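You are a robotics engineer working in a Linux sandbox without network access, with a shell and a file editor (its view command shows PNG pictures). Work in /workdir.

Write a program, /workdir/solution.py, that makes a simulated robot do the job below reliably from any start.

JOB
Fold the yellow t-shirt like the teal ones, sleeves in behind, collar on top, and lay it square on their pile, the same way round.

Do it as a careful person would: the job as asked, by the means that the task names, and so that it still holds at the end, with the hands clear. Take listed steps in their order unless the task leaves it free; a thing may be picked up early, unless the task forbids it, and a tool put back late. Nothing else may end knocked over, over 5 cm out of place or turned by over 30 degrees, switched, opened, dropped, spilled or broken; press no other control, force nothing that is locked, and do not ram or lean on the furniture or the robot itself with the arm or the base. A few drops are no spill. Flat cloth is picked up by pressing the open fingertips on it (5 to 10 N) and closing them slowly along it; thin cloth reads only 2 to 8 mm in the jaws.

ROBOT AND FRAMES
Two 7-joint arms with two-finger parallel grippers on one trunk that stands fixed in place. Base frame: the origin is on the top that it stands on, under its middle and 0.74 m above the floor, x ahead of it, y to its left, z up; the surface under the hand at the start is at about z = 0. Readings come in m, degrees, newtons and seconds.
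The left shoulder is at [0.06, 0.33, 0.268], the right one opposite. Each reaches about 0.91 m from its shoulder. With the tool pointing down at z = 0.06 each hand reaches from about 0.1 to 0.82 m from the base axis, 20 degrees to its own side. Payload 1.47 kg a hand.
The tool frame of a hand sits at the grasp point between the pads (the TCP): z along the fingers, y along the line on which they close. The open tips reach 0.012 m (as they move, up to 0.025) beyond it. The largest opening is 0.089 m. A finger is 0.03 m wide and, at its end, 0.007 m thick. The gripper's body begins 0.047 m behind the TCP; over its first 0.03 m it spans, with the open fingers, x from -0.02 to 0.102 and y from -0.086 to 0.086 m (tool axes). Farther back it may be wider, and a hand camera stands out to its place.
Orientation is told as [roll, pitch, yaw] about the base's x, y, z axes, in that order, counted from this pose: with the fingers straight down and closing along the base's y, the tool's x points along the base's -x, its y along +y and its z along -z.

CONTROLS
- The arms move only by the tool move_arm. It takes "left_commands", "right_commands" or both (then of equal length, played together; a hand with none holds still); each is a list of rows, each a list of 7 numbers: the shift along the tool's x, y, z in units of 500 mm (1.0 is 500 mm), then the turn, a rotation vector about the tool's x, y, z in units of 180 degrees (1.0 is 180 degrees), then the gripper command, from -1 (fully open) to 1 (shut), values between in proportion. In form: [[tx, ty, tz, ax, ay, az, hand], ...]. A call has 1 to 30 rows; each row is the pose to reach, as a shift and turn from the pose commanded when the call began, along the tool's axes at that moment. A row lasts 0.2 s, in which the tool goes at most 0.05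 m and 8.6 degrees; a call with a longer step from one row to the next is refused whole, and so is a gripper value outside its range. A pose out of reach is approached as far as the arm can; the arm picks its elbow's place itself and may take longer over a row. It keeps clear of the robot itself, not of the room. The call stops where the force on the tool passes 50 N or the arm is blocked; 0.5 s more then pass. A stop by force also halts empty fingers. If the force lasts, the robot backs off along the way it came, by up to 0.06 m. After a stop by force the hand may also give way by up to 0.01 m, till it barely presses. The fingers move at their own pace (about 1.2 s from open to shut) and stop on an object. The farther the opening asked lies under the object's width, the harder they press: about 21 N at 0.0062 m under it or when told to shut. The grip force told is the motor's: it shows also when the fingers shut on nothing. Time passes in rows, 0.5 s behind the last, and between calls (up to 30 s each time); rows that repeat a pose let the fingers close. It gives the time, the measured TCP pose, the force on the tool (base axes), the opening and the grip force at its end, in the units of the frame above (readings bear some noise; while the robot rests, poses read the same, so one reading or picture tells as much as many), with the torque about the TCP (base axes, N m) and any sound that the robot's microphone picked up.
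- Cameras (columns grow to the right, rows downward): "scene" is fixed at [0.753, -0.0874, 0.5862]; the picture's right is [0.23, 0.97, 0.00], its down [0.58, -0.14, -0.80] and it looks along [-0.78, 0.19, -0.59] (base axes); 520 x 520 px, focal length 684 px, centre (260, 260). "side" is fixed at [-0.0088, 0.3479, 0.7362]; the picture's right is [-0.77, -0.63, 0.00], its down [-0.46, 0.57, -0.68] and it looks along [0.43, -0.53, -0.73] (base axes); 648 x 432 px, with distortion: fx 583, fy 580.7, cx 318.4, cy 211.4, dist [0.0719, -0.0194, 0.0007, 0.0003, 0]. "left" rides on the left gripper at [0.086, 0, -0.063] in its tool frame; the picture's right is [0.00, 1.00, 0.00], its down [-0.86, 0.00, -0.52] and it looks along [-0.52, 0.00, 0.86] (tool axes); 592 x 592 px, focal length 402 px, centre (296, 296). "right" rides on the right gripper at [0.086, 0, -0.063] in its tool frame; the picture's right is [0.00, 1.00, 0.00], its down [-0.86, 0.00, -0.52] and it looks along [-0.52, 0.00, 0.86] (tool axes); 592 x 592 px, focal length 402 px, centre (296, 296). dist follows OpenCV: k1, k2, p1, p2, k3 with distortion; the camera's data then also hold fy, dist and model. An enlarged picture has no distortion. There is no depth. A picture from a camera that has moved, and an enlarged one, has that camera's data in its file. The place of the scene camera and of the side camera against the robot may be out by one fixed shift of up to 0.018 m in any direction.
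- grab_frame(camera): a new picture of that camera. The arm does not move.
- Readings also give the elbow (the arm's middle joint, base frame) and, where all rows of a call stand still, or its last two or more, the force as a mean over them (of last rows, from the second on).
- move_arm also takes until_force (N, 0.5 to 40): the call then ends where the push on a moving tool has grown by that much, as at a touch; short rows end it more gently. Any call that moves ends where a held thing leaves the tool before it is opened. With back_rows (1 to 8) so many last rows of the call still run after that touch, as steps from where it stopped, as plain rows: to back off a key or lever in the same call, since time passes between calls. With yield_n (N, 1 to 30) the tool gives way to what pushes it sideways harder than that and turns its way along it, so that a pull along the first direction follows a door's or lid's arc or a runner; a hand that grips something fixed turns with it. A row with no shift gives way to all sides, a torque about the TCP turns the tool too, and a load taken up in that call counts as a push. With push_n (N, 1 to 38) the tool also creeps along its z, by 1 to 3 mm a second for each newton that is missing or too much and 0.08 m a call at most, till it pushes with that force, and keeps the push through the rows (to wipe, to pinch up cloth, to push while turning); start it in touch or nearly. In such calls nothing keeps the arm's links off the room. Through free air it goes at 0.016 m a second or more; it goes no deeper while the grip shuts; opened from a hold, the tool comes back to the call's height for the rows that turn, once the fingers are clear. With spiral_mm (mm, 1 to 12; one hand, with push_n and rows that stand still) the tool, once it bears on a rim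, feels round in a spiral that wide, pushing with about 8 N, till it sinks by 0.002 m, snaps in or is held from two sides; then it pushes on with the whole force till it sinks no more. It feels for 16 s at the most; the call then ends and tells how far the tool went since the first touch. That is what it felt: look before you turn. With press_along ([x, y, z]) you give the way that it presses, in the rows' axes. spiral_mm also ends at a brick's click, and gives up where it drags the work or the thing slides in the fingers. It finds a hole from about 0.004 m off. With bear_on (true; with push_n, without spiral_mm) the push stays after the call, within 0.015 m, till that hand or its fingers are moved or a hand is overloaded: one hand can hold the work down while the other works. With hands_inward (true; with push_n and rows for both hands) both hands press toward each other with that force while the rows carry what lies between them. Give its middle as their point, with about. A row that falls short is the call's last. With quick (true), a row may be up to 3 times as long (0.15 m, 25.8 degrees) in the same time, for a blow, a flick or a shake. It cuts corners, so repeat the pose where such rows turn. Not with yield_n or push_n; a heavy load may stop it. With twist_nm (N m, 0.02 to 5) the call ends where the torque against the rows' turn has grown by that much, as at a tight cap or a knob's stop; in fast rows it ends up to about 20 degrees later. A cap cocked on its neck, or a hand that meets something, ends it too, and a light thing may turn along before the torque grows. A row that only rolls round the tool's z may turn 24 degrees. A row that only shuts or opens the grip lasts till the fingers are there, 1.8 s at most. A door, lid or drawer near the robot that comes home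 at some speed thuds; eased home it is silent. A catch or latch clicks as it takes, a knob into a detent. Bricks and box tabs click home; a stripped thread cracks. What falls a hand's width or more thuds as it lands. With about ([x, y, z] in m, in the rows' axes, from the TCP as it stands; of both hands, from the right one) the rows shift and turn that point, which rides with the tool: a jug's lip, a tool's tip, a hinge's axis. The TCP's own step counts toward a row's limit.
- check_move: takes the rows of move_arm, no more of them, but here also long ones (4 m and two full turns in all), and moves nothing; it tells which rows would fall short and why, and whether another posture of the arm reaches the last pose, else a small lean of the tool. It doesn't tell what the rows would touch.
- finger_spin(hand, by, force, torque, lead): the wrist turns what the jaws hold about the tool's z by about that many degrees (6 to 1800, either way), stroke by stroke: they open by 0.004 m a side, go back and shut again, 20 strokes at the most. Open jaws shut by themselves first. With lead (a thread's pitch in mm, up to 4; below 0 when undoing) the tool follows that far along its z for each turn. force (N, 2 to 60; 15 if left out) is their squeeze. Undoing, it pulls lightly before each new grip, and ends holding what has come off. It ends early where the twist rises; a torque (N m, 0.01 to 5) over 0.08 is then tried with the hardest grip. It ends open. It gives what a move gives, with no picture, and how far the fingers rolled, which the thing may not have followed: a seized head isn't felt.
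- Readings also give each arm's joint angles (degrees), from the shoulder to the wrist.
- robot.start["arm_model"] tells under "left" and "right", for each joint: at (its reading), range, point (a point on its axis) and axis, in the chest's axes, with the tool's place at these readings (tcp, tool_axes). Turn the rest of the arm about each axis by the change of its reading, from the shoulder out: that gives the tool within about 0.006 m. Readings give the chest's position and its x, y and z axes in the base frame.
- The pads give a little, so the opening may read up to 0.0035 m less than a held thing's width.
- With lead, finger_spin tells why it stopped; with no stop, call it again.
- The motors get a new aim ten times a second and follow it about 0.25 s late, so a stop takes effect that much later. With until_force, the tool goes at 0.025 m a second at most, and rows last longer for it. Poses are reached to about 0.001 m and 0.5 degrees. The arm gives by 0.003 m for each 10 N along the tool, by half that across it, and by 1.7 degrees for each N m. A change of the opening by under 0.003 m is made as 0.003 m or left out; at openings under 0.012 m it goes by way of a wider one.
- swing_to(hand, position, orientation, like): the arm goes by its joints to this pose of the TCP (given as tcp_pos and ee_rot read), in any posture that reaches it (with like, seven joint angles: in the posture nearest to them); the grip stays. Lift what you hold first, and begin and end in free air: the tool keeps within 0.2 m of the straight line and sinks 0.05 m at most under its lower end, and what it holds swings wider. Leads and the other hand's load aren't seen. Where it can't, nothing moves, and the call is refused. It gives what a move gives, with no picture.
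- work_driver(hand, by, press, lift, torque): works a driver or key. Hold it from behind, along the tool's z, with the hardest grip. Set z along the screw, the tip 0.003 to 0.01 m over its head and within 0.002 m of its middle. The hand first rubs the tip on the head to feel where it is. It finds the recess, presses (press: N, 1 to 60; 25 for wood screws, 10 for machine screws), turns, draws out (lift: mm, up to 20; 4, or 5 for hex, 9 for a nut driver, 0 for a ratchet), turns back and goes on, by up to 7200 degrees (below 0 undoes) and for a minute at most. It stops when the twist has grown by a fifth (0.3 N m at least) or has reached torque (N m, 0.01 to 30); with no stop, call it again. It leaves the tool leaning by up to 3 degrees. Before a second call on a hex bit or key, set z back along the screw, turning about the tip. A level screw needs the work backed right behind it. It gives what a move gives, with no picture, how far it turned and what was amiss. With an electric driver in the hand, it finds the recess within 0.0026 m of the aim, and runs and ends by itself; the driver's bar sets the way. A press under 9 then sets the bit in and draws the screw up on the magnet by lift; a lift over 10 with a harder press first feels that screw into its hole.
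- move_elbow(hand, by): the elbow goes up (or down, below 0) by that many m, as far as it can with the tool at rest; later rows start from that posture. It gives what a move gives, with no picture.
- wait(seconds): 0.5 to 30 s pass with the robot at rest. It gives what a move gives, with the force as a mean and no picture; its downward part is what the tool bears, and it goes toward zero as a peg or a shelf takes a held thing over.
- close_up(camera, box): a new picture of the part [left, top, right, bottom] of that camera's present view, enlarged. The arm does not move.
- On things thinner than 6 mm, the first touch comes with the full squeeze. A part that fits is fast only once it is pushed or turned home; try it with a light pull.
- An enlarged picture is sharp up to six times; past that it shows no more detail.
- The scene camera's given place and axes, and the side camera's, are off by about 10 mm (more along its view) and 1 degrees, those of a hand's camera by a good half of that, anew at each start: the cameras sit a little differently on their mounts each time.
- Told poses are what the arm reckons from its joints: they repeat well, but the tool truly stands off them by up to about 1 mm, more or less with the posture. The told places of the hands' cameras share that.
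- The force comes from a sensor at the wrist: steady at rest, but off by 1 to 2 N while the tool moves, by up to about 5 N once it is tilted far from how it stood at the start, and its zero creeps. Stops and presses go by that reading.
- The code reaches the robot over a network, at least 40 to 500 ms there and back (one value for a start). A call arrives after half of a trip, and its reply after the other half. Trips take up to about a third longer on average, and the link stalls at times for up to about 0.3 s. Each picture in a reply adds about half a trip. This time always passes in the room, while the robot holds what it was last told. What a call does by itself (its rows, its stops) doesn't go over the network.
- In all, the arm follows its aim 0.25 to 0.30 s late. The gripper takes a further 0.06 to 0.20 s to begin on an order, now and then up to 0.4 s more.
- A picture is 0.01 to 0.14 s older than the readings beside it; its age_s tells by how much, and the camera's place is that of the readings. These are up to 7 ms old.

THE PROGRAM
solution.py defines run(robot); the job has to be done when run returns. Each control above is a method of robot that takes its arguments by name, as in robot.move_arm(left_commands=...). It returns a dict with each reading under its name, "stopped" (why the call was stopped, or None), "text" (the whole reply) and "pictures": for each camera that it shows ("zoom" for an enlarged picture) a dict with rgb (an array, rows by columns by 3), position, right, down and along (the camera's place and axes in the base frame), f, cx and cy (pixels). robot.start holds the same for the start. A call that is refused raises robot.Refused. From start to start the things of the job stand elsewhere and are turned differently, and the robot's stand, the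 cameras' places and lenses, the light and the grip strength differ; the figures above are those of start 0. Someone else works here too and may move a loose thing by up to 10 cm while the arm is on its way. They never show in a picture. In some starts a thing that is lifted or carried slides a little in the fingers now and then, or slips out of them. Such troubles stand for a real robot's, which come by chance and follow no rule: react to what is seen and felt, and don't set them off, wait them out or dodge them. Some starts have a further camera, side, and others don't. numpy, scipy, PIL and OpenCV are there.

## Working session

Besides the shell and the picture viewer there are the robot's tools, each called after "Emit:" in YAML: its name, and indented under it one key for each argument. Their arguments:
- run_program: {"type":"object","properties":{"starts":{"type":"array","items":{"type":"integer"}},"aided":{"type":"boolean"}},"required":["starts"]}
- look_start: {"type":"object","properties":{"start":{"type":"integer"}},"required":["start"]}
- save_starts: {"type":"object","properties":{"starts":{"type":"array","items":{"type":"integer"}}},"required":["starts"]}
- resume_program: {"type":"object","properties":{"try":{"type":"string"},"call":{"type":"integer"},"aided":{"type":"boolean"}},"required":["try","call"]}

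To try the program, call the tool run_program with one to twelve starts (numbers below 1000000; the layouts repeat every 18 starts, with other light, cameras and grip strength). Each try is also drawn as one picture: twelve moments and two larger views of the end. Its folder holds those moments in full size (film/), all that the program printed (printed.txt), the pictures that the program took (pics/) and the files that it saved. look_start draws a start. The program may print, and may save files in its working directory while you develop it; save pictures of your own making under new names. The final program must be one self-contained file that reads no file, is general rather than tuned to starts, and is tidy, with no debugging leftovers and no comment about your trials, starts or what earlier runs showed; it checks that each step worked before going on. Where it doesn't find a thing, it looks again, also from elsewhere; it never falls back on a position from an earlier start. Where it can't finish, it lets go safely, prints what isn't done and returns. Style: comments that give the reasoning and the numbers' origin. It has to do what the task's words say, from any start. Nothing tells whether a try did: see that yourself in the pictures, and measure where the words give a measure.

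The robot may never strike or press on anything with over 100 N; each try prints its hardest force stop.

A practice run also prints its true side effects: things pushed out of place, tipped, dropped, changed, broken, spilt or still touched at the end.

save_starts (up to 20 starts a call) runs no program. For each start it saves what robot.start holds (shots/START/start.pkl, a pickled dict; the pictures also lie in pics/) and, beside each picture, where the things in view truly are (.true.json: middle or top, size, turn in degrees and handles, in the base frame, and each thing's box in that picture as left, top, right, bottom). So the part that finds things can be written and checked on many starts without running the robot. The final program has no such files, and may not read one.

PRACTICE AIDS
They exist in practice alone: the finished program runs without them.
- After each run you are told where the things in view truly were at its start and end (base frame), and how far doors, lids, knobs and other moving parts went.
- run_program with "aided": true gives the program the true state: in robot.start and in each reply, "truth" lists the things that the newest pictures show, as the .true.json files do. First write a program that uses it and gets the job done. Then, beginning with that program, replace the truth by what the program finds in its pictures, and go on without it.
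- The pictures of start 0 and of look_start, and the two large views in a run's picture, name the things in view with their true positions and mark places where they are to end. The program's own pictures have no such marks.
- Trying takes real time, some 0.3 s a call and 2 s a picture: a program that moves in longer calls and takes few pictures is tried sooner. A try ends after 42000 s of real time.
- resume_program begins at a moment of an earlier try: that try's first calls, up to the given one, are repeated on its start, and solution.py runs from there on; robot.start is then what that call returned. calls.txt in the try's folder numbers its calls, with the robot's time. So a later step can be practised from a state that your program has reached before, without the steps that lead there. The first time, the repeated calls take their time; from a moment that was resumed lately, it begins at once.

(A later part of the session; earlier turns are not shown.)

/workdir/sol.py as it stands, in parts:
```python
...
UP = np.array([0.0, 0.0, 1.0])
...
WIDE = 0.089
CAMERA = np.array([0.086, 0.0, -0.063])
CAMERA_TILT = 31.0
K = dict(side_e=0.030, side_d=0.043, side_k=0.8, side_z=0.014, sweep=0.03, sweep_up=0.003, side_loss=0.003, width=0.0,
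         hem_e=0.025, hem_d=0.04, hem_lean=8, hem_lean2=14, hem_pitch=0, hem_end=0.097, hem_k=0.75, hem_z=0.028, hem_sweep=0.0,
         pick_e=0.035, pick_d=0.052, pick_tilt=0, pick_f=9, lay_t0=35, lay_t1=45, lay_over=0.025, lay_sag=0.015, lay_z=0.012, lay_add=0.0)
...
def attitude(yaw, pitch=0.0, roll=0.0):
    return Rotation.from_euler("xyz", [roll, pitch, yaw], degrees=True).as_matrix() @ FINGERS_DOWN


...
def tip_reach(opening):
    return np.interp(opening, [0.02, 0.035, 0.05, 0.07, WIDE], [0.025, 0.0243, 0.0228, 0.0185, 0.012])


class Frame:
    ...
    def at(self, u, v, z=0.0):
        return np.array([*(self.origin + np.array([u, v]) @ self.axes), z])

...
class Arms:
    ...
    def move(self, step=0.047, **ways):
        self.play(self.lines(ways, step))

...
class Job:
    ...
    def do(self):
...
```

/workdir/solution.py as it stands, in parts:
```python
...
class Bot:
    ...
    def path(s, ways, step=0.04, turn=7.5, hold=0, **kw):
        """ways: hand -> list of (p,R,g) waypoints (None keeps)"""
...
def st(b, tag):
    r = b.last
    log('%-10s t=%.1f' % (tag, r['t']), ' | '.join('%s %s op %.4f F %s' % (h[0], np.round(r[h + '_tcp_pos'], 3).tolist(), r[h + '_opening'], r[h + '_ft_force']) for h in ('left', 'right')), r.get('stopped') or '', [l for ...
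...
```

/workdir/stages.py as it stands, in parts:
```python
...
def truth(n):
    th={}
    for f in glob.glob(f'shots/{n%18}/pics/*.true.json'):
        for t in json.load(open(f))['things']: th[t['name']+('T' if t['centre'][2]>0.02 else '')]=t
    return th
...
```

```bash
cd /workdir; python3 - <<'E'
import json,glob
for f in glob.glob('shots/0/pics/*.true.json'):
    print(f)
    for t in json.load(open(f))['things']: print('  ',json.dumps(t)[:600])
E
cat dev/lib.py | head -40; cat runs/004_start0/calls.txt | head -30; ls runs/004_start0
```

```text
shots/0/pics/000_side.true.json
   {"name": "yellow t-shirt", "centre": [0.278, 0.023, 0.002], "corners": [[0.507, -0.087, 0.003], [0.452, 0.209, 0.002], [0.137, 0.231, 0.003], [0.221, -0.222, 0.003]], "top_z": 0.009, "own_corners": [[0.452, 0.209, 0.002], [0.507, -0.087, 0.003], [0.221, -0.222, 0.003], [0.137, 0.231, 0.003]], "lies_open": 1.0, "neck": [0.101, -0.01, 0.002], "box": [127, 220, 457, 435]}
   {"name": "folded teal t-shirt", "centre": [0.425, -0.343, 0.03], "size": [0.18, 0.199, 0.02], "yaw": 94.0, "tilt": 0, "foot_top_z": [0.02, 0.041], "box": [315, 115, 437, 195]}
   {"name": "folded teal t-shirt", "centre": [0.42, -0.35, 0.01], "size": [0.18, 0.199, 0.02], "yaw": 91.0, "tilt": 0, "foot_top_z": [-0.002, 0.022], "box": [319, 151, 440, 203]}
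shots/0/pics/000_scene.true.json
   {"name": "yellow t-shirt", "centre": [0.278, 0.023, 0.002], "corners": [[0.507, -0.087, 0.003], [0.452, 0.209, 0.002], [0.137, 0.231, 0.003], [0.221, -0.222, 0.003]], "top_z": 0.009, "own_corners": [[0.452, 0.209, 0.002], [0.507, -0.087, 0.003], [0.221, -0.222, 0.003], [0.137, 0.231, 0.003]], "lies_open": 1.0, "neck": [0.101, -0.01, 0.002], "box": [27, 300, 497, 520]}
   {"name": "folded teal t-shirt", "centre": [0.425, -0.343, 0.03], "size": [0.18, 0.199, 0.02], "yaw": 94.0, "tilt": 0, "foot_top_z": [0.02, 0.041]}
   {"name": "folded teal t-shirt", "centre": [0.42, -0.35, 0.01], "size": [0.18, 0.199, 0.02], "yaw": 91.0, "tilt": 0, "foot_top_z": [-0.002, 0.022]}
shots/0/pics/000_right.true.json
   {"name": "yellow t-shirt", "centre": [0.278, 0.023, 0.002], "corners": [[0.507, -0.087, 0.003], [0.452, 0.209, 0.002], [0.137, 0.231, 0.003], [0.221, -0.222, 0.003]], "top_z": 0.009, "own_corners": [[0.452, 0.209, 0.002], [0.507, -0.087, 0.003], [0.221, -0.222, 0.003], [0.137, 0.231, 0.003]], "lies_open": 1.0, "neck": [0.101, -0.01, 0.002], "box": [199, 0, 592, 301]}
   {"name": "folded teal t-shirt", "centre": [0.425, -0.343, 0.03], "size": [0.18, 0.199, 0.02], "yaw": 94.0, "tilt": 0, "foot_top_z": [0.02, 0.041], "box": [0, 127, 186, 329]}
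   {"name": "folded teal t-shirt", "centre": [0.42, -0.35, 0.01], "size": [0.18, 0.199, 0.02], "yaw": 91.0, "tilt": 0, "foot_top_z": [-0.002, 0.022], "box": [0, 119, 172, 227]}
shots/0/pics/000_left.true.json
   {"name": "yellow t-shirt", "centre": [0.278, 0.023, 0.002], "corners": [[0.507, -0.087, 0.003], [0.452, 0.209, 0.002], [0.137, 0.231, 0.003], [0.221, -0.222, 0.003]], "top_z": 0.009, "own_corners": [[0.452, 0.209, 0.002], [0.507, -0.087, 0.003], [0.221, -0.222, 0.003], [0.137, 0.231, 0.003]], "lies_open": 1.0, "neck": [0.101, -0.01, 0.002], "box": [0, 0, 329, 300]}
   {"name": "folded teal t-shirt", "centre": [0.425, -0.343, 0.03], "size": [0.18, 0.199, 0.02], "yaw": 94.0, "tilt": 0, "foot_top_z": [0.02, 0.041]}
   {"name": "folded teal t-shirt", "centre": [0.42, -0.35, 0.01], "size": [0.18, 0.199, 0.02], "yaw": 91.0, "tilt": 0, "foot_top_z": [-0.002, 0.022]}
import time, pickle
import numpy as np, cv2
from scipy.spatial.transform import Rotation as Rot, Slerp
np.set_printoptions(precision=4, suppress=True, linewidth=160)
R0 = np.diag([-1., 1., -1.])
def rot(roll=0, pitch=0, yaw=0):
    return Rot.from_euler('xyz', [roll, pitch, yaw], degrees=True).as_matrix() @ R0
def rpy(R):
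    return Rot.from_matrix(R @ R0).as_euler('xyz', degrees=True)
def gcmd(opening): return float(np.clip(1 - 2 * opening / 0.089, -1, 1))
class Bot:
    def __init__(s, robot):
        s.r = robot; s.last = robot.start; s.n = 0
        s.g = {h: gcmd(robot.start[h + '_opening']) if robot.start[h + '_opening'] > 0.012 else 1.0 for h in ('left', 'right')}
        s.truth = {}
        s.upd(robot.start)
    def upd(s, r):
        if 'left_tcp_pos' in r: s.last = r
        t = r.get('truth')
        if t:
            for x in (t['things'] if isinstance(t, dict) else t):
                k = x['name']
                if 'teal' in k: k = 'teal_top' if x['centre'][2] > 0.02 else 'teal_low'
                s.truth[k] = x
        return r
    def pose(s, h):
        return np.array(s.last[h + '_tcp_pos'], float), rot(*s.last[h + '_ee_rot'])
    def show(s, tag=''):
        r = s.last
        print(tag, 't=%.1f' % r['t'], 'stopped', r.get('stopped'))
        for h in ('left', 'right'):
            print('   ', h, r[h + '_tcp_pos'], r[h + '_ee_rot'], 'F', r[h + '_ft_force'], 'op', r[h + '_opening'], 'gf', r[h + '_grip_force'], 'j', r[h + '_joint angles'])
    def rows(s, h, seq):
        p0, Rc = s.pose(h)
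        out = []
        for p, R, g in seq:
            out.append([*(Rc.T @ (p - p0) / 0.5), *(Rot.from_matrix(Rc.T @ R).as_rotvec() / np.pi), g])
        return [[float(v) for v in r] for r in out]
    def play(s, seqs, **kw):
        n = len(next(iter(seqs.values())))
1 2.3 s move_arm
2 4.3 s move_arm
3 4.5 s grab_frame
4 8.0 s move_arm
5 8.2 s grab_frame
6 10.3 s move_arm
7 12.4 s move_arm
8 14.4 s move_arm
9 22.0 s move_arm
10 22.2 s grab_frame
11 25.6 s move_arm
12 25.8 s grab_frame
13 28.3 s move_arm
14 30.0 s move_arm
15 31.8 s move_arm
16 32.0 s grab_frame
17 34.9 s move_arm
18 37.4 s move_arm
19 38.6 s move_arm
20 46.2 s move_arm
21 46.5 s grab_frame
22 49.8 s move_arm
23 50.0 s grab_frame
24 53.3 s move_arm
25 55.2 s move_arm
26 57.6 s move_arm
27 57.9 s grab_frame
28 61.2 s move_arm
29 63.2 s move_arm
30 64.4 s move_arm
c0.pkl
c0.png
c1.pkl
c1.png
c2.pkl
c2.png
calls.txt
film
film.png
g0.pkl
g0.png
g1.pkl
g1.png
g2.pkl
g2.png
g3.pkl
g3.png
hang.pkl
hang.png
hang2.pkl
hang2.png
laid.pkl
laid.png
log.txt
p0.pkl
p0.png
pics
printed.txt
s0.pkl
s0.png
s1.pkl
s1.png
s2.pkl
s2.png
s3.pkl
s3.png
s4.pkl
s4.png
solution.py
```

View /workdir/runs/004_start0/film.png

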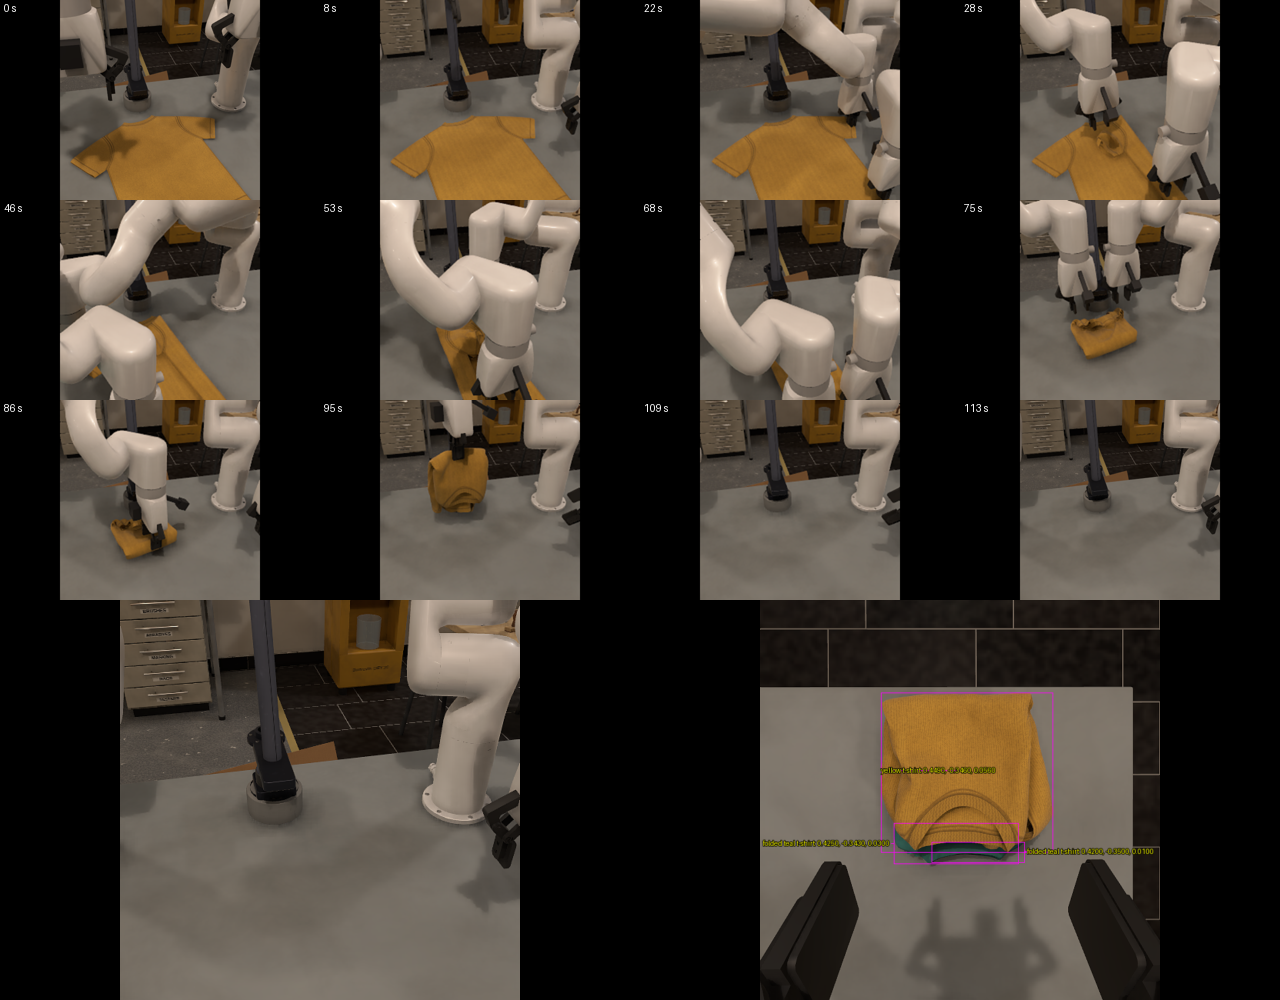

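```bash
cd /workdir; cat > dev/tail.py <<'E'


# ================================================================ development wrapper
import pickle, time, traceback
KEY = {0: (0.101, -0.01), 1: (0.175, 0.005), 2: (0.116, -0.1), 3: (0.091, 0.026), 4: (0.105, -0.083), 5: (0.094, 0.041), 6: (0.137, -0.004), 7: (0.193, 0.022), 8: (0.16, 0.065), 9: (0.105, 0.008), 10: (0.115, -0.068), 11: (0.106, 0.029), 12: (0.081, 0.098), 13: (0.081, -0.023), 14: (0.096, 0.044), 15: (0.117, 0.01), 16: (0.143, 0.024), 17: (0.125, 0.13)}
np.set_printoptions(precision=4, suppress=True, linewidth=200)
_log = []
def log(*a):
    _log.append(' '.join(str(x) for x in a))
    with open('log.txt', 'w') as f: f.write('\n'.join(_log) + '\n')

class Spy:
    def __init__(s, robot):
        s.r = robot; s.start = robot.start; s.Refused = robot.Refused; s.n = 0; s.truth = {}; s.stage = 'v'; s.k = 0; s.note(robot.start)
    def note(s, r):
        t = r.get('truth')
        for x in ((t['things'] if isinstance(t, dict) else t) or []):
            k = x['name']
            if 'teal' in k: k = 'teal_top' if x['centre'][2] > 0.02 else 'teal_low'
            s.truth[k] = x
    def __getattr__(s, name):
        def call(**kw):
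            r = getattr(s.r, name)(**kw); s.n += 1; s.note(r)
            if name == 'grab_frame':
                nm = '%s%d' % (s.stage, s.k); s.k += 1
                p = r['pictures'][kw['camera']]
                pickle.dump(dict(p, opening=r.get('right_opening')), open(nm + '.pkl', 'wb')); cv2.imwrite(nm + '.png', p['rgb'][:, :, ::-1])
                y = s.truth.get('yellow t-shirt')
                log(s.n, 'PIC', nm, {k: y[k] for k in y if k not in ('name', 'box', 'corners')} if y else '')
            elif 'left_tcp_pos' in r:
                log(s.n, name, 't=%.1f' % r['t'], {k: v for k, v in kw.items() if 'commands' not in k}, r.get('stopped') or '')
                for h in ('left', 'right'):
                    if h + '_commands' in kw or kw.get('hand') == h:
                        log('     ', h[0], r[h + '_tcp_pos'], r[h + '_ee_rot'], 'F', r[h + '_ft_force'], 'op', r[h + '_opening'], 'j', r[h + '_joint angles'], 'e', r[h + '_elbow'])
            return r
        return call

def staged(cls, name, label):
    f = getattr(cls, name)
    def g(self, *a, **k):
        spy = self.arms.robot
        spy.stage = label + ''.join('+' if x == 1 else '-' for x in a if isinstance(x, int)); spy.k = 0
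        while __import__('os').path.exists(spy.stage + '0.pkl'): spy.stage += 'r'
        log('==', name, a, 'after call', spy.n)
        out = f(self, *a, **k)
        if 'AFTER' in globals(): AFTER(self, name)
        return out
    setattr(cls, name, g)

def run(robot):
    spy = Spy(robot); t0 = time.time()
    y = spy.truth.get('yellow t-shirt')
    if y:
        key = min(KEY, key=lambda k: np.linalg.norm(np.array(y['neck'][:2]) - KEY[k]))
        K.update(VAR.get(key, {})); log('layout', key, VAR.get(key, {})); log(spy.truth.get('teal_top')); log(y)
    try:
        MAIN(spy)
    except Exception:
        log(traceback.format_exc()); print(traceback.format_exc()[-300:])
    log('wall', time.time() - t0)
E
cat > dev/x5.py <<'E'
VAR = {0: {},
       1: dict(hem_end=0.085, pick_e=0.045, pick_d=0.06),
       2: dict(hem_pitch=25, pick_e=0.025, pick_d=0.04),
       3: dict(hem_pitch=-25, hem_end=0.085, lay_t0=20, lay_t1=30),
       4: dict(hem_e=0.018, hem_d=0.032, hem_k=0.6, width=0.006),
       6: dict(hem_k=0.9, hem_sweep=0.02, pick_tilt=25, lay_t0=45, lay_t1=55),
       7: dict(hem_z=0.02, hem_end=0.085, side_k=0.7, lay_over=0.04),
       8: dict(hem_z=0.04, hem_end=0.085, sweep=0.04, lay_sag=0.03),
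       9: dict(hem_e=0.035, hem_d=0.05, side_e=0.035, side_d=0.05, pick_f=6),
       11: dict(hem_lean=0, hem_lean2=20, width=-0.006, pick_tilt=-20),
       15: dict(side_z=0.02, sweep=0.02, hem_pitch=40, lay_over=0.01, lay_sag=0.0),
       17: dict(side_z=0.010, sweep_up=0.012, hem_end=0.075, pick_e=0.055, pick_d=0.07)}
for n_, l_ in (('survey', 'a'), ('fold_side', 'b'), ('fold_hem', 'c'), ('pick', 'd'), ('carry', 'e'), ('lay', 'f'), ('release', 'g'), ('inspect', 'h')):
    staged(Job, n_, l_)
def left_view(job, target, place):
    d = target - place; d /= np.linalg.norm(d)
    yaw = np.degrees(np.arctan2(d[1], d[0])) % 360
    axes = attitude(yaw, CAMERA_TILT - np.degrees(np.arccos(-d[2])))
    job.arms.move(left=[(place - axes @ CAMERA + axes[:, 2] * tip_reach(WIDE), axes, WIDE)])
def AFTER(job, name):
    r = job.arms.robot
    if name == 'survey':
        s, p = job.shirt, job.pile
        log('shirt', s.frame.origin, s.frame.yaw, 'L', s.length, 'collar', s.collar, 'cuff', s.cuff, 'lop', s.lopsided, 'res', job.residual, job.eye.error)
        log('pile', p.frame.origin, p.frame.yaw, p.length, p.width, p.notch, 'top', job.pile_top)
    if name == 'fold_side': log('frame', job.frame.origin, job.frame.yaw)
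    if name == 'pick':
        log('fold', job.fold, 'hang', job.hang); r.grab_frame(camera='scene')
    if name in ('carry', 'lay', 'release'):
        if name == 'carry':
            try: left_view(job, job.pile.frame.at(0, 0, 0.1), np.array([job.pile.frame.origin[0] + 0.05, 0.0, 0.24]))
            except Trouble as e: log('left view', e)
        r.grab_frame(camera='left')
def MAIN(spy): Job(spy).do()
E
cat > dev/fake.py <<'E'
"""A kinematic stand-in for the robot: checks row limits and catches slips in the code."""
import pickle, json, glob, sys, os, numpy as np, importlib.util, tempfile, cv2
from scipy.spatial.transform import Rotation as Rot
R0 = np.diag([-1., 1., -1.])
HALF = [(0, 0), (-0.004, 0.025), (-0.015, 0.05), (0.012, 0.15), (0.088, 0.238), (0.168, 0.188), (0.15, 0.15), (0.385, 0.15)]
STRIP = [(0, 0), (-0.004, 0.025), (-0.015, 0.05), (-0.005, 0.085), (0.385, 0.085)]
PACK = [(0, 0), (-0.004, 0.025), (-0.015, 0.05), (-0.005, 0.085), (0.178, 0.085)]
TEAL = [(-0.086, 0), (-0.088, 0.025), (-0.095, 0.05), (-0.088, 0.083), (0.095, 0.083)]
def both(a, b): return np.array(list(a) + [(u, -v) for u, v in b[::-1]])
class Fake:
    class Refused(Exception): pass
    def __init__(s, n):
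        s.start = pickle.load(open(f'/workdir/shots/{n}/start.pkl', 'rb')); th = {}
        for f in glob.glob(f'/workdir/shots/{n}/pics/*.true.json'):
            for t in json.load(open(f))['things']: th[t['name'] + str(t['centre'])] = t
        s.start['truth'] = s.truth = list(th.values()); s.st = {k: v for k, v in s.start.items() if k != 'pictures'}
        s.pinches = 0; s.held = False; s.laid = False
        s.start['pictures']['right'] = s.grab_frame('right')['pictures']['right']
    def move_arm(s, left_commands=None, right_commands=None, **kw):
        s.st = dict(s.st)
        if left_commands and right_commands: assert len(left_commands) == len(right_commands)
        if 'push_n' in kw: s.pinches += 1; s.held = s.pinches >= 4
        for h, rows in (('left', left_commands), ('right', right_commands)):
            if not rows: continue
            assert 1 <= len(rows) <= 30
            prev = np.zeros(7)
            for r in np.array(rows):
                assert np.linalg.norm(r[:3] - prev[:3]) * .5 <= 0.05 * (3 if kw.get('quick') else 1) + 1e-9, ('step', h, r, prev)
                d = (Rot.from_rotvec(prev[3:6] * np.pi).inv() * Rot.from_rotvec(r[3:6] * np.pi)).as_rotvec(degrees=True)
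                assert np.linalg.norm(d) <= (25.8 if kw.get('quick') else 24 if np.allclose(r[:3], prev[:3]) and np.allclose(d[:2], 0) else 8.6), ('turn', h, d)
                assert abs(r[6]) <= 1; prev = r
            R = Rot.from_euler('xyz', s.st[h + '_ee_rot'], degrees=True).as_matrix() @ R0
            p = np.array(s.st[h + '_tcp_pos']) + R @ r[:3] * .5
            if 'until_force' in kw: p[2] = max(p[2], 0.063)
            s.st[h + '_tcp_pos'] = p.round(4).tolist()
            s.st[h + '_ee_rot'] = Rot.from_matrix(R @ Rot.from_rotvec(r[3:6] * np.pi).as_matrix() @ R0).as_euler('xyz', degrees=True).round(1).tolist()
            s.st[h + '_opening'] = max(0.009 if s.held else 0.004, (1 - r[6]) * 0.0445)
            if h == 'right' and s.held and s.st[h + '_opening'] > 0.02: s.held = False; s.laid = True
        s.st['t'] += len(left_commands or right_commands) * .2 + .7
        s.st['stopped'] = 'touch' if 'until_force' in kw else None
        return s.st
    def wait(s, seconds): s.st['t'] += seconds; return s.st
    def grab_frame(s, camera):
        s.st['t'] += .3
        if camera not in ('left', 'right'): return {**s.st, 'pictures': {camera: s.start['pictures'][camera]}}
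        R = Rot.from_euler('xyz', s.st[camera + '_ee_rot'], degrees=True).as_matrix() @ R0
        p = dict(position=np.array(s.st[camera + '_tcp_pos']) + R @ [0.086, 0, -0.063], right=R @ [0, 1, 0], down=R @ [-.856, 0, -.517], along=R @ [-.517, 0, .856], f=402., cx=296., cy=296.)
        im = np.full((592, 592, 3), 120, np.uint8)
        def draw(shape, o, a, z, col):
            u = np.array([np.cos(a), np.sin(a)]); v = np.array([-u[1], u[0]])
            P = np.column_stack([np.array(o[:2]) + shape[:, :1] * u + shape[:, 1:] * v, np.full(len(shape), z)]) - p['position']
            zz = np.maximum(P @ p['along'], 0.01)
            cv2.fillPoly(im, [(16 * np.stack([295.5 + 402 * P @ p['right'] / zz, 295.5 + 402 * P @ p['down'] / zz], 1)).astype(np.int32)], col, shift=4)
        t = [x for x in s.truth if 'teal' in x['name'] and x['centre'][2] > 0.02][0]
        draw(both(TEAL, TEAL), t['centre'], np.radians(t['yaw'] - 90), 0.03, (40, 110, 110))
        y = [x for x in s.truth if 'yellow' in x['name']][0]; d = np.mean(y['own_corners'][:2], 0) - y['neck']
        if s.laid: draw(both(TEAL, TEAL), t['centre'], np.radians(t['yaw'] - 90), 0.05, (180, 120, 40))
        elif not s.held: draw([both(HALF, HALF), both(STRIP, HALF), both(STRIP, STRIP), both(PACK, PACK)][min(s.pinches, 3)], y['neck'], np.arctan2(d[1], d[0]), 0.003 + 0.003 * s.pinches, (180, 120, 40))
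        return {**s.st, 'pictures': {camera: {**p, 'rgb': im}}}
if __name__ == '__main__':
    for n in map(int, sys.argv[1:]):
        os.chdir(tempfile.mkdtemp())
        sp = importlib.util.spec_from_file_location('sol', '/workdir/solution.py'); m = importlib.util.module_from_spec(sp); sp.loader.exec_module(m)
        f = Fake(n); m.run(f); print(n, 'ok, t =', round(f.st['t'], 1), os.getcwd())
E
cat sol.py dev/tail.py dev/x5.py > solution.py; time python3 dev/fake.py 0 1 2 3 4 6 7 8 9 11 15 17
```

```text
0 ok, t = 98.2 /tmp/tmppfkmlb3t
1 ok, t = 99.7 /tmp/tmpwxftoh13
2 ok, t = 98.4 /tmp/tmp5_r6yrzc
3 ok, t = 98.2 /tmp/tmphb7_kawg
4 ok, t = 100.7 /tmp/tmpnp0c9sw6
6 ok, t = 99.2 /tmp/tmpluw2f8uy
7 ok, t = 97.4 /tmp/tmp1709jn2q
8 ok, t = 98.2 /tmp/tmpp357vgvb
9 ok, t = 99.2 /tmp/tmp5u6g2la1
11 ok, t = 97.6 /tmp/tmpmr5ckfds
15 ok, t = 100.7 /tmp/tmp1ai9u47b
17 ok, t = 98.4 /tmp/tmpfo7riw8a
real	0m4.273s
user	0m3.649s
sys	0m0.547s
```

```bash
cd /workdir; cut -c1-150 /tmp/tmppfkmlb3t/log.txt | sed 's/F \[.*//' | head -120
```

```text
layout 0 {}
{'name': 'folded teal t-shirt', 'centre': [0.425, -0.343, 0.03], 'size': [0.18, 0.199, 0.02], 'yaw': 94.0, 'tilt': 0, 'foot_top_z': [0.02, 0.041]}
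{'name': 'yellow t-shirt', 'centre': [0.278, 0.023, 0.002], 'corners': [[0.507, -0.087, 0.003], [0.452, 0.209, 0.002], [0.137, 0.231, 0.003], [0.221, 
== survey () after call 0
1 move_arm t=2.2 {} 
      l [0.38, 0.28, 0.2745] [0.0, 0.0, 45.0] 
      r [0.3513, 0.02, 0.4217] [0.0, 31.0, 0.0] 
2 PIC a0 {'centre': [0.278, 0.023, 0.002], 'top_z': 0.009, 'own_corners': [[0.452, 0.209, 0.002], [0.507, -0.087, 0.003], [0.221, -0.222, 0.003], [0.1
3 move_arm t=5.4 {} 
      l [0.38, 0.28, 0.2745] [0.0, 0.0, 135.0] 
      r [0.33, -0.1913, 0.4217] [-0.0, 31.0, -90.0] 
4 PIC a1 {'centre': [0.278, 0.023, 0.002], 'top_z': 0.009, 'own_corners': [[0.452, 0.209, 0.002], [0.507, -0.087, 0.003], [0.221, -0.222, 0.003], [0.1
5 move_arm t=7.6 {} 
      l [0.38, 0.28, 0.1745] [0.0, 0.0, 180.0] 
      r [0.428, -0.3841, 0.2817] [0.0, 31.0, -90.0] 
6 PIC a2 {'centre': [0.278, 0.023, 0.002], 'top_z': 0.009, 'own_corners': [[0.452, 0.209, 0.002], [0.507, -0.087, 0.003], [0.221, -0.222, 0.003], [0.1
7 move_arm t=9.8 {} 
      r [0.425, -0.343, 0.0895] [0.0, 0.0, -90.0] 
8 move_arm t=13.1 {'until_force': 2} touch
      r [0.425, -0.343, 0.063] [0.0, 0.0, -90.0] 
9 move_arm t=16.8 {} 
      l [0.38, 0.28, 0.1745] [0.0, 0.0, 180.0] 
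      r [0.2739, 0.0299, 0.4217] [0.0, 31.0, 180.0] 
10 PIC a3 {'centre': [0.278, 0.023, 0.002], 'top_z': 0.009, 'own_corners': [[0.452, 0.209, 0.002], [0.507, -0.087, 0.003], [0.221, -0.222, 0.003], [0.
shirt [ 0.101  -0.0093] 10.454280537554931 L 0.3849563438695043 collar 0.014815464365272604 cuff 0.08831646478703381 lop 0.0012847371261078876 res 0.0
pile [ 0.4249 -0.3431] 3.9758343060054084 0.19094266853235922 0.16647574960905853 [np.float64(0.0001422545666682068), np.float64(0.0001946343392669330
== fold_side (1,) after call 10
11 move_arm t=20.6 {} 
      l [0.4343, 0.1956, 0.0565] [0.0, 0.0, -169.5] 
      r [0.1656, 0.2207, 0.0565] [0.0, 0.0, -169.5] 
12 move_arm t=21.7 {} 
      l [0.4343, 0.1956, 0.0285] [0.0, 0.0, -169.5] 
      r [0.1656, 0.2207, 0.0285] [0.0, 0.0, -169.5] 
13 move_arm t=24.6 {'push_n': 7} 
      l [0.4378, 0.1764, 0.0285] [0.0, 0.0, -169.5] 
      r [0.1691, 0.2015, 0.0285] [0.0, 0.0, -169.5] 
14 move_arm t=27.7 {} 
      l [0.4502, 0.109, 0.039] [0.0, 0.0, -169.5] 
      r [0.2083, -0.0104, 0.039] [0.0, 0.0, -169.5] 
15 move_arm t=30.2 {} 
      l [0.4556, 0.0795, 0.1215] [0.0, 0.0, -169.5] 
      r [0.2137, -0.0399, 0.1215] [0.0, 0.0, -169.5] 
16 move_arm t=32.9 {} 
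      l [0.38, 0.28, 0.1745] [0.0, 0.0, 180.0] 
      r [0.2564, 0.027, 0.3617] [0.0, 31.0, -180.0] 
17 PIC b+0 {'centre': [0.278, 0.023, 0.002], 'top_z': 0.009, 'own_corners': [[0.452, 0.209, 0.002], [0.507, -0.087, 0.003], [0.221, -0.222, 0.003], [0
frame [ 0.1007 -0.0097] 10.495730239618872
== fold_side (-1,) after call 17
18 move_arm t=36.9 {} 
      l [0.2437, -0.2033, 0.0565] [0.0, 0.0, -169.5] 
      r [0.4853, -0.0821, 0.0565] [0.0, 0.0, -169.5] 
19 move_arm t=38.0 {} 
      l [0.2437, -0.2033, 0.0285] [0.0, 0.0, -169.5] 
      r [0.4853, -0.0821, 0.0285] [0.0, 0.0, -169.5] 
20 move_arm t=40.9 {'push_n': 7} 
      l [0.2401, -0.1841, 0.0285] [0.0, 0.0, -169.5] 
      r [0.4817, -0.0629, 0.0285] [0.0, 0.0, -169.5] 
21 move_arm t=44.0 {} 
      l [0.2002, 0.0316, 0.043] [0.0, 0.0, -169.5] 
      r [0.4692, 0.005, 0.039] [0.0, 0.0, -169.5] 
22 move_arm t=46.5 {} 
      l [0.1947, 0.0611, 0.1255] [0.0, 0.0, -169.5] 
      r [0.4637, 0.0345, 0.1215] [0.0, 0.0, -169.5] 
23 move_arm t=49.4 {} 
      l [0.38, 0.28, 0.1745] [0.0, 0.0, 180.0] 
      r [0.2561, 0.0268, 0.3617] [0.0, 31.0, -180.0] 
24 PIC b-0 {'centre': [0.278, 0.023, 0.002], 'top_z': 0.009, 'own_corners': [[0.452, 0.209, 0.002], [0.507, -0.087, 0.003], [0.221, -0.222, 0.003], [0
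frame [ 0.0998 -0.0098] 10.518168386881042
== fold_hem () after call 24
25 move_arm t=52.4 {} 
      l [0.4459, 0.1403, 0.0596] [8.0, 0.0, -169.5] 
      r [0.4768, -0.0254, 0.0596] [-8.0, 0.0, -169.5] 
26 move_arm t=53.5 {} 
      l [0.4459, 0.1403, 0.0316] [8.0, 0.0, -169.5] 
      r [0.4768, -0.0254, 0.0316] [-8.0, 0.0, -169.5] 
27 move_arm t=56.4 {'push_n': 7} 
      l [0.4492, 0.1226, 0.0316] [8.0, 0.0, -169.5] 
      r [0.4735, -0.0077, 0.0316] [-8.0, 0.0, -169.5] 
28 move_arm t=59.9 {} 
      l [0.1825, 0.0759, 0.0523] [14.0, 0.0, -169.5] 
      r [0.2077, -0.0598, 0.0523] [-14.0, 0.0, -169.5] 
29 move_arm t=62.4 {} 
      l [0.1825, 0.0758, 0.1378] [14.0, 0.0, -169.5] 
      r [0.2077, -0.0597, 0.1378] [-14.0, 0.0, -169.5] 
30 move_arm t=65.9 {} 
      l [0.38, 0.28, 0.1745] [0.0, 0.0, 180.0] 
      r [0.1981, -0.0328, 0.2617] [0.0, 31.0, -90.0] 
31 PIC c0 {'centre': [0.278, 0.023, 0.002], 'top_z': 0.009, 'own_corners': [[0.452, 0.209, 0.002], [0.507, -0.087, 0.003], [0.221, -0.222, 0.003], [0.
== pick () after call 31
32 move_arm t=67.9 {} 
      r [0.2665, 0.0213, 0.0824] [0.0, 0.0, -79.5] 
33 move_arm t=69.4 {} 
      r [0.2665, 0.0213, 0.0364] [0.0, 0.0, -79.5] 
34 move_arm t=72.3 {'push_n': 9} 
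      r [0.2429, 0.0169, 0.0364] [0.0, 0.0, -79.5] 
35 move_arm t=75.0 {} 
      r [0.177, 0.0047, 0.2734] [0.0, 0.0, -79.5] 
fold 0.17859390013244678 hang 0.1584093644977194
36 PIC d0 {'centre': [0.278, 0.023, 0.002], 'top_z': 0.009, 'own_corners': [[0.452, 0.209, 0.002], [0.507, -0.087, 0.003], [0.221, -0.222, 0.003], [0.
== carry () after call 36
37 move_arm t=81.8 {} 
      r [0.329, -0.3498, 0.2674] [35.0, 0.0, 94.0] 
38 move_arm t=84.7 {} 
      l [0.4595, -0.1055, 0.2415] [0.0, -37.0, -98.3] 
39 PIC e0 {'centre': [0.278, 0.023, 0.002], 'top_z': 0.009, 'own_corners': [[0.452, 0.209, 0.002], [0.507, -0.087, 0.003], [0.221, -0.222, 0.003], [0.
== lay () after call 39
40 move_arm t=89.3 {} 
      r [0.5041, -0.3376, 0.0681] [45.0, 0.0, 94.0] 
41 PIC f0 {'centre': [0.278, 0.023, 0.002], 'top_z': 0.009, 'own_corners': [[0.452, 0.209, 0.002], [0.507, -0.087, 0.003], [0.221, -0.222, 0.003], [0.
== release () after call 41
42 move_arm t=92.1 {} 
      r [0.5485, -0.3345, 0.1626] [45.0, 0.0, 94.0] 
43 PIC g0 {'centre': [0.278, 0.023, 0.002], 'top_z': 0.009, 'own_corners': [[0.452, 0.209, 0.002], [0.507, -0.087, 0.003], [0.221, -0.222, 0.003], [0.
== inspect () after call 43
44 move_arm t=97.9 {} 
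      r [0.4249, -0.3844, 0.3017] [0.0, 31.0, -90.0] 
45 PIC h0 {'centre': [0.278, 0.023, 0.002], 'top_z': 0.009, 'own_corners': [[0.452, 0.209, 0.002], [0.507, -0.087, 0.003], [0.221, -0.222, 0.003], [0.
wall 0.32066845893859863
```

```bash
cd /workdir; python3 - <<'E'
s=open('dev/x5.py').read()
s=s.replace("        r.grab_frame(camera='left')\n","        r.grab_frame(camera='left')\n        if name == 'release': job.arms.move(left=[(job.aside[0] + UP * 0.1, job.aside[1], 0.03)])\n")
open('dev/x5.py','w').write(s)
E
cat sol.py dev/tail.py dev/x5.py > solution.py; python3 dev/fake.py 0 17
```

```text
0 ok, t = 101.1 /tmp/tmp8icf_doh
17 ok, t = 101.3 /tmp/tmpoxnud5cf
```

Emit:
run_program:
  starts: [0,1,2,3,4,6,7,8,9,11,15,17]
  aided: true

```text
start 0: the program ran to its end; ended at 112 s after 46 calls; force stops 0; side effects: none; picture: runs/005_start0/film.png
truly, at the start (base frame, m): yellow t-shirt middle [0.278, 0.023, 0.002], its own corners (two of the hem, then the upper outer ends) [[0.452, 0.209, 0.002], [0.507, -0.087, 0.003], [0.221, -0.222, 0.003], [0.137, 0.231, 0.003]], the middle of its top edge [0.101, -0.01, 0.002], 100% lying open; folded teal t-shirt middle [0.425, -0.343, 0.03], turned 94.0 degrees; folded teal t-shirt middle [0.42, -0.35, 0.01], turned 91.0 degrees
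truly, at the end (base frame, m): yellow t-shirt middle [0.424, -0.347, 0.057], its own corners (two of the hem, then the upper outer ends) [[0.341, -0.408, 0.047], [0.344, -0.305, 0.042], [0.412, -0.409, 0.064], [0.398, -0.306, 0.063]], the middle of its top edge [0.328, -0.358, 0.039], 25% lying open; folded teal t-shirt middle [0.428, -0.343, 0.03], turned 94.0 degrees; folded teal t-shirt middle [0.422, -0.349, 0.01], turned 91.0 degrees

start 1: the program ran to its end; ended at 105 s after 47 calls; force stops 0; side effects: none; picture: runs/005_start1/film.png
truly, at the start (base frame, m): yellow t-shirt middle [0.351, 0.04, 0.002], its own corners (two of the hem, then the upper outer ends) [[0.523, 0.227, 0.002], [0.581, -0.068, 0.003], [0.296, -0.205, 0.003], [0.208, 0.246, 0.003]], the middle of its top edge [0.175, 0.005, 0.002], 100% lying open; folded teal t-shirt middle [0.424, -0.419, 0.03], turned 76.0 degrees; folded teal t-shirt middle [0.42, -0.423, 0.01], turned 73.0 degrees
truly, at the end (base frame, m): yellow t-shirt middle [0.421, -0.426, 0.059], its own corners (two of the hem, then the upper outer ends) [[0.322, -0.445, 0.046], [0.361, -0.385, 0.042], [0.397, -0.482, 0.053], [0.415, -0.377, 0.064]], the middle of its top edge [0.324, -0.407, 0.036], 23% lying open; folded teal t-shirt middle [0.426, -0.42, 0.03], turned 76.0 degrees; folded teal t-shirt middle [0.422, -0.423, 0.01], turned 73.0 degrees

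start 2: the program ran to its end; ended at 63 s after 28 calls; force stops 0; side effects: wc tee is still touched; picture: runs/005_start2/film.png
truly, at the start (base frame, m): yellow t-shirt middle [0.293, -0.067, 0.002], its own corners (two of the hem, then the upper outer ends) [[0.467, 0.119, 0.002], [0.522, -0.177, 0.003], [0.236, -0.312, 0.003], [0.152, 0.141, 0.003]], the middle of its top edge [0.116, -0.1, 0.002], 100% lying open; folded teal t-shirt middle [0.362, -0.463, 0.03], turned 120.0 degrees; folded teal t-shirt middle [0.362, -0.47, 0.01], turned 118.0 degrees
truly, at the end (base frame, m): yellow t-shirt middle [0.241, -0.08, 0.026], its own corners (two of the hem, then the upper outer ends) [[0.253, -0.037, 0.104], [0.274, -0.101, 0.104], [0.199, -0.032, 0.032], [0.227, -0.132, 0.019]], the middle of its top edge [0.122, -0.1, 0.002], 26% lying open; folded teal t-shirt middle [0.362, -0.463, 0.03], turned 120.0 degrees
truly, parts that move: brown mailer left inner wall turns from 90 (shut) to 0 (open) degrees: 0 at the start, 0 to 0 on the way, 0 at the end; brown mailer left wall top turns from 90 (shut) to 0 (open) degrees: 0 at the start, 0 to 0 on the way, 0 at the end; brown mailer left outer wall turns from 90 (shut) to 0 (open) degrees: -0 at the start, -0 to -0 on the way, -0 at the end; brown mailer left back ear turns from 90 (shut) to 0 (open) degrees: 0 at the start, 0 to 0 on the way, 0 at the end; brown mailer left lid wing turns from 90 (shut) to 0 (open) degrees: 0 at the start, 0 to 0 on the way, 0 at the end; brown mailer left front ear turns from 90 (shut) to 0 (open) degrees: -0 at the start, -0 to -0 on the way, -0 at the end
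, K['hem_k'], 14)
    ~~~~~~~~~^^^^^^^^^^^^^^^^^^^^^^
  File "solution.py", line 209, in arch
    self.play(poses)
    ~~~~~~~~~^^^^^^^
  File "solution.py", line 161, in play
    raise Trouble(f"the {hand} hand could not reach its place")
<run_path>.Trouble: the left hand could not reach its place

start 3: the program ran to its end; ended at 106 s after 46 calls; force stops 0; side effects: none; picture: runs/005_start3/film.png
truly, at the start (base frame, m): yellow t-shirt middle [0.27, 0.044, 0.002], its own corners (two of the hem, then the upper outer ends) [[0.459, 0.215, 0.002], [0.489, -0.085, 0.003], [0.193, -0.195, 0.003], [0.146, 0.263, 0.003]], the middle of its top edge [0.091, 0.026, 0.002], 100% lying open; folded teal t-shirt middle [0.391, -0.335, 0.03], turned 85.0 degrees; folded teal t-shirt middle [0.386, -0.34, 0.01], turned 83.0 degrees
truly, at the end (base frame, m): yellow t-shirt middle [0.388, -0.337, 0.057], its own corners (two of the hem, then the upper outer ends) [[0.287, -0.388, 0.035], [0.314, -0.287, 0.046], [0.372, -0.398, 0.058], [0.378, -0.297, 0.064]], the middle of its top edge [0.296, -0.31, 0.042], 24% lying open; folded teal t-shirt middle [0.391, -0.335, 0.03], turned 85.0 degrees; folded teal t-shirt middle [0.386, -0.34, 0.01], turned 83.0 degrees

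start 4: the program ran to its end; ended at 3 s after 1 calls; force stops 0; side effects: none; picture: runs/005_start4/film.png
truly, at the start (base frame, m): yellow t-shirt middle [0.28, -0.043, 0.002], its own corners (two of the hem, then the upper outer ends) [[0.447, 0.149, 0.002], [0.513, -0.145, 0.003], [0.232, -0.29, 0.003], [0.131, 0.159, 0.003]], the middle of its top edge [0.105, -0.083, 0.002], 100% lying open; folded teal t-shirt middle [0.345, -0.474, 0.03], turned 82.0 degrees; folded teal t-shirt middle [0.34, -0.478, 0.01], turned 79.0 degrees
truly, at the end (base frame, m): yellow t-shirt middle [0.28, -0.043, 0.002], its own corners (two of the hem, then the upper outer ends) [[0.447, 0.149, 0.002], [0.513, -0.145, 0.003], [0.232, -0.29, 0.003], [0.131, 0.159, 0.003]], the middle of its top edge [0.105, -0.083, 0.002], 100% lying open
^^^^^^^^^^^^^^^^^^^
  File "solution.py", line 185, in move
    self.play(self.lines(ways, step))
    ~~~~~~~~~^^^^^^^^^^^^^^^^^^^^^^^^
  File "solution.py", line 161, in play
    raise Trouble(f"the {hand} hand could not reach its place")
<run_path>.Trouble: the left hand could not reach its place

start 6: the program ran to its end; ended at 102 s after 46 calls; force stops 0; side effects: none; picture: runs/005_start6/film.png
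truly, at the start (base frame, m): yellow t-shirt middle [0.317, 0.004, 0.002], its own corners (two of the hem, then the upper outer ends) [[0.515, 0.163, 0.002], [0.528, -0.138, 0.003], [0.226, -0.231, 0.003], [0.206, 0.229, 0.003]], the middle of its top edge [0.137, -0.004, 0.002], 100% lying open; folded teal t-shirt middle [0.283, -0.432, 0.03], turned 93.0 degrees; folded teal t-shirt middle [0.277, -0.438, 0.01], turned 91.0 degrees
truly, at the end (base frame, m): yellow t-shirt middle [0.284, -0.432, 0.057], its own corners (two of the hem, then the upper outer ends) [[0.183, -0.475, 0.048], [0.186, -0.395, 0.051], [0.271, -0.484, 0.056], [0.269, -0.392, 0.058]], the middle of its top edge [0.178, -0.43, 0.061], 25% lying open; folded teal t-shirt middle [0.285, -0.432, 0.03], turned 93.0 degrees; folded teal t-shirt middle [0.279, -0.438, 0.01], turned 90.0 degrees; shelf pin box middle [0.44, 0.455, 0.009], turned 174.0 degrees; brown mailer left inner wall middle [0.445, 0.551, 0.002], turned to 0.0 degrees (shut 90.0, open 0.0); brown mailer left wall top middle [0.445, 0.585, 0.002], turned to 0.0 degrees (shut 90.0, open 0.0); brown mailer left outer wall middle [0.445, 0.62, 0.002], turned to -0.0 degrees (shut 90.0, open 0.0)
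truly, parts that move: brown mailer left inner wall turns from 90 (shut) to 0 (open) degrees: 0 at the start, 0 to 0 on the way, 0 at the end; brown mailer left wall top turns from 90 (shut) to 0 (open) degrees: 0 at the start, 0 to 0 on the way, 0 at the end; brown mailer left outer wall turns from 90 (shut) to 0 (open) degrees: -0 at the start, -0 to -0 on the way, -0 at the end; brown mailer left front ear turns from 90 (shut) to 0 (open) degrees: -0 at the start, -0 to -0 on the way, -0 at the end

start 7: the program ran to its end; ended at 102 s after 46 calls; force stops 0; side effects: none; picture: runs/005_start7/film.png
truly, at the start (base frame, m): yellow t-shirt middle [0.373, 0.031, 0.002], its own corners (two of the hem, then the upper outer ends) [[0.571, 0.191, 0.002], [0.585, -0.11, 0.003], [0.283, -0.204, 0.003], [0.261, 0.256, 0.003]], the middle of its top edge [0.193, 0.022, 0.002], 100% lying open; folded teal t-shirt middle [0.376, -0.371, 0.03], turned 109.0 degrees; folded teal t-shirt middle [0.373, -0.382, 0.01], turned 107.0 degrees
truly, at the end (base frame, m): yellow t-shirt middle [0.37, -0.376, 0.056], its own corners (two of the hem, then the upper outer ends) [[0.308, -0.435, 0.042], [0.281, -0.357, 0.042], [0.38, -0.44, 0.056], [0.332, -0.349, 0.063]], the middle of its top edge [0.28, -0.4, 0.036], 25% lying open; folded teal t-shirt middle [0.377, -0.371, 0.03], turned 109.0 degrees; folded teal t-shirt middle [0.374, -0.382, 0.01], turned 106.0 degrees

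start 8: the program ran to its end; ended at 115 s after 46 calls; force stops 0; side effects: none; picture: runs/005_start8/film.png
truly, at the start (base frame, m): yellow t-shirt middle [0.34, 0.057, 0.002], its own corners (two of the hem, then the upper outer ends) [[0.552, 0.199, 0.002], [0.538, -0.102, 0.003], [0.229, -0.168, 0.003], [0.249, 0.292, 0.003]], the middle of its top edge [0.16, 0.065, 0.002], 100% lying open; folded teal t-shirt middle [0.438, -0.37, 0.03], turned 99.0 degrees; folded teal t-shirt middle [0.433, -0.379, 0.01], turned 96.0 degrees
truly, at the end (base frame, m): yellow t-shirt middle [0.436, -0.377, 0.056], its own corners (two of the hem, then the upper outer ends) [[0.377, -0.452, 0.042], [0.342, -0.338, 0.045], [0.446, -0.445, 0.061], [0.397, -0.332, 0.069]], the middle of its top edge [0.332, -0.397, 0.039], 26% lying open; folded teal t-shirt middle [0.441, -0.369, 0.03], turned 99.0 degrees; folded teal t-shirt middle [0.436, -0.378, 0.01], turned 96.0 degrees

start 9: the program ran to its end; ended at 111 s after 46 calls; force stops 0; side effects: none; picture: runs/005_start9/film.png
truly, at the start (base frame, m): yellow t-shirt middle [0.285, 0.018, 0.002], its own corners (two of the hem, then the upper outer ends) [[0.482, 0.179, 0.002], [0.498, -0.122, 0.003], [0.196, -0.217, 0.003], [0.172, 0.242, 0.003]], the middle of its top edge [0.105, 0.008, 0.002], 100% lying open; folded teal t-shirt middle [0.276, -0.391, 0.03], turned 80.0 degrees; folded teal t-shirt middle [0.271, -0.395, 0.01], turned 77.0 degrees
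truly, at the end (base frame, m): yellow t-shirt middle [0.274, -0.389, 0.056], its own corners (two of the hem, then the upper outer ends) [[0.166, -0.418, 0.042], [0.184, -0.333, 0.051], [0.252, -0.443, 0.058], [0.279, -0.332, 0.056]], the middle of its top edge [0.178, -0.354, 0.051], 25% lying open; folded teal t-shirt middle [0.277, -0.391, 0.03], turned 80.0 degrees; folded teal t-shirt middle [0.273, -0.395, 0.01], turned 77.0 degrees

start 11: the program ran to its end; ended at 79 s after 35 calls; force stops 0; side effects: none; picture: runs/005_start11/film.png
truly, at the start (base frame, m): yellow t-shirt middle [0.284, 0.055, 0.002], its own corners (two of the hem, then the upper outer ends) [[0.465, 0.234, 0.002], [0.509, -0.063, 0.003], [0.218, -0.187, 0.003], [0.15, 0.268, 0.003]], the middle of its top edge [0.106, 0.029, 0.002], 100% lying open; folded teal t-shirt middle [0.333, -0.353, 0.03], turned 107.0 degrees; folded teal t-shirt middle [0.33, -0.363, 0.01], turned 104.0 degrees
truly, at the end (base frame, m): yellow t-shirt middle [0.225, 0.044, 0.015], its own corners (two of the hem, then the upper outer ends) [[0.221, 0.072, 0.051], [0.225, 0.021, 0.05], [0.201, 0.091, 0.019], [0.212, 0.005, 0.012]], the middle of its top edge [0.117, 0.028, 0.002], 26% lying open; folded teal t-shirt middle [0.333, -0.353, 0.03], turned 107.0 degrees; folded teal t-shirt middle [0.329, -0.363, 0.01], turned 104.0 degrees
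ays, step))
    ~~~~~~~~~^^^^^^^^^^^^^^^^^^^^^^^^
  File "solution.py", line 158, in play
    raise Trouble("an arm was stopped: " + self.state["stopped"])
<run_path>.Trouble: an arm was stopped: stopped in row 4 (right hand): the held thing left the tool; the commanded pose is now the measured one

start 15: the program ran to its end; ended at 121 s after 47 calls; force stops 0; side effects: none; picture: runs/005_start15/film.png
truly, at the start (base frame, m): yellow t-shirt middle [0.293, 0.046, 0.002], its own corners (two of the hem, then the upper outer ends) [[0.465, 0.234, 0.002], [0.524, -0.061, 0.003], [0.24, -0.2, 0.003], [0.149, 0.252, 0.003]], the middle of its top edge [0.117, 0.01, 0.002], 100% lying open; folded teal t-shirt middle [0.401, -0.42, 0.03], turned 75.0 degrees; folded teal t-shirt middle [0.397, -0.423, 0.01], turned 72.0 degrees; shelf pin box middle [0.39, 0.505, 0.009], turned 174.0 degrees
truly, at the end (base frame, m): yellow t-shirt middle [0.397, -0.427, 0.057], its own corners (two of the hem, then the upper outer ends) [[0.327, -0.462, 0.044], [0.35, -0.387, 0.042], [0.335, -0.468, 0.047], [0.384, -0.363, 0.053]], the middle of its top edge [0.294, -0.406, 0.021], 26% lying open; folded teal t-shirt middle [0.402, -0.42, 0.03], turned 75.0 degrees; folded teal t-shirt middle [0.398, -0.424, 0.01], turned 72.0 degrees; shelf pin box middle [0.39, 0.505, 0.009], turned 174.0 degrees; wax tin middle [0.25, 0.57, 0.009], turned 78.0 degrees; brown mailer left inner wall middle [0.395, 0.601, 0.002], turned to 0.0 degrees (shut 90.0, open 0.0); brown mailer left wall top middle [0.395, 0.635, 0.002], turned to 0.0 degrees (shut 90.0, open 0.0)
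truly, parts that move: brown mailer left inner wall turns from 90 (shut) to 0 (open) degrees: 0 at the start, 0 to 0 on the way, 0 at the end; brown mailer left wall top turns from 90 (shut) to 0 (open) degrees: 0 at the start, 0 to 0 on the way, 0 at the end; brown mailer left outer wall turns from 90 (shut) to 0 (open) degrees: -0 at the start, -0 to -0 on the way, -0 at the end; brown mailer left back ear turns from 90 (shut) to 0 (open) degrees: 0 at the start, 0 to 0 on the way, 0 at the end; brown mailer left front ear turns from 90 (shut) to 0 (open) degrees: -0 at the start, -0 to -0 on the way, -0 at the end; brown mailer left lid wing turns from 90 (shut) to 0 (open) degrees: 0 at the start, 0 to 0 on the way, 0 at the end

start 17: the program ran to its end; ended at 104 s after 46 calls; force stops 0; side effects: none; picture: runs/005_start17/film.png
truly, at the start (base frame, m): yellow t-shirt middle [0.301, 0.096, 0.002], its own corners (two of the hem, then the upper outer ends) [[0.531, 0.205, 0.002], [0.474, -0.091, 0.003], [0.158, -0.111, 0.003], [0.246, 0.341, 0.003]], the middle of its top edge [0.125, 0.13, 0.002], 100% lying open; folded teal t-shirt middle [0.443, -0.353, 0.03], turned 101.0 degrees; folded teal t-shirt middle [0.439, -0.362, 0.01], turned 98.0 degrees
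truly, at the end (base frame, m): yellow t-shirt middle [0.44, -0.351, 0.057], its own corners (two of the hem, then the upper outer ends) [[0.353, -0.415, 0.045], [0.348, -0.329, 0.053], [0.434, -0.337, 0.056], [0.422, -0.309, 0.057]], the middle of its top edge [0.334, -0.355, 0.055], 25% lying open; folded teal t-shirt middle [0.443, -0.353, 0.03], turned 101.0 degrees; folded teal t-shirt middle [0.439, -0.362, 0.01], turned 98.0 degrees
```

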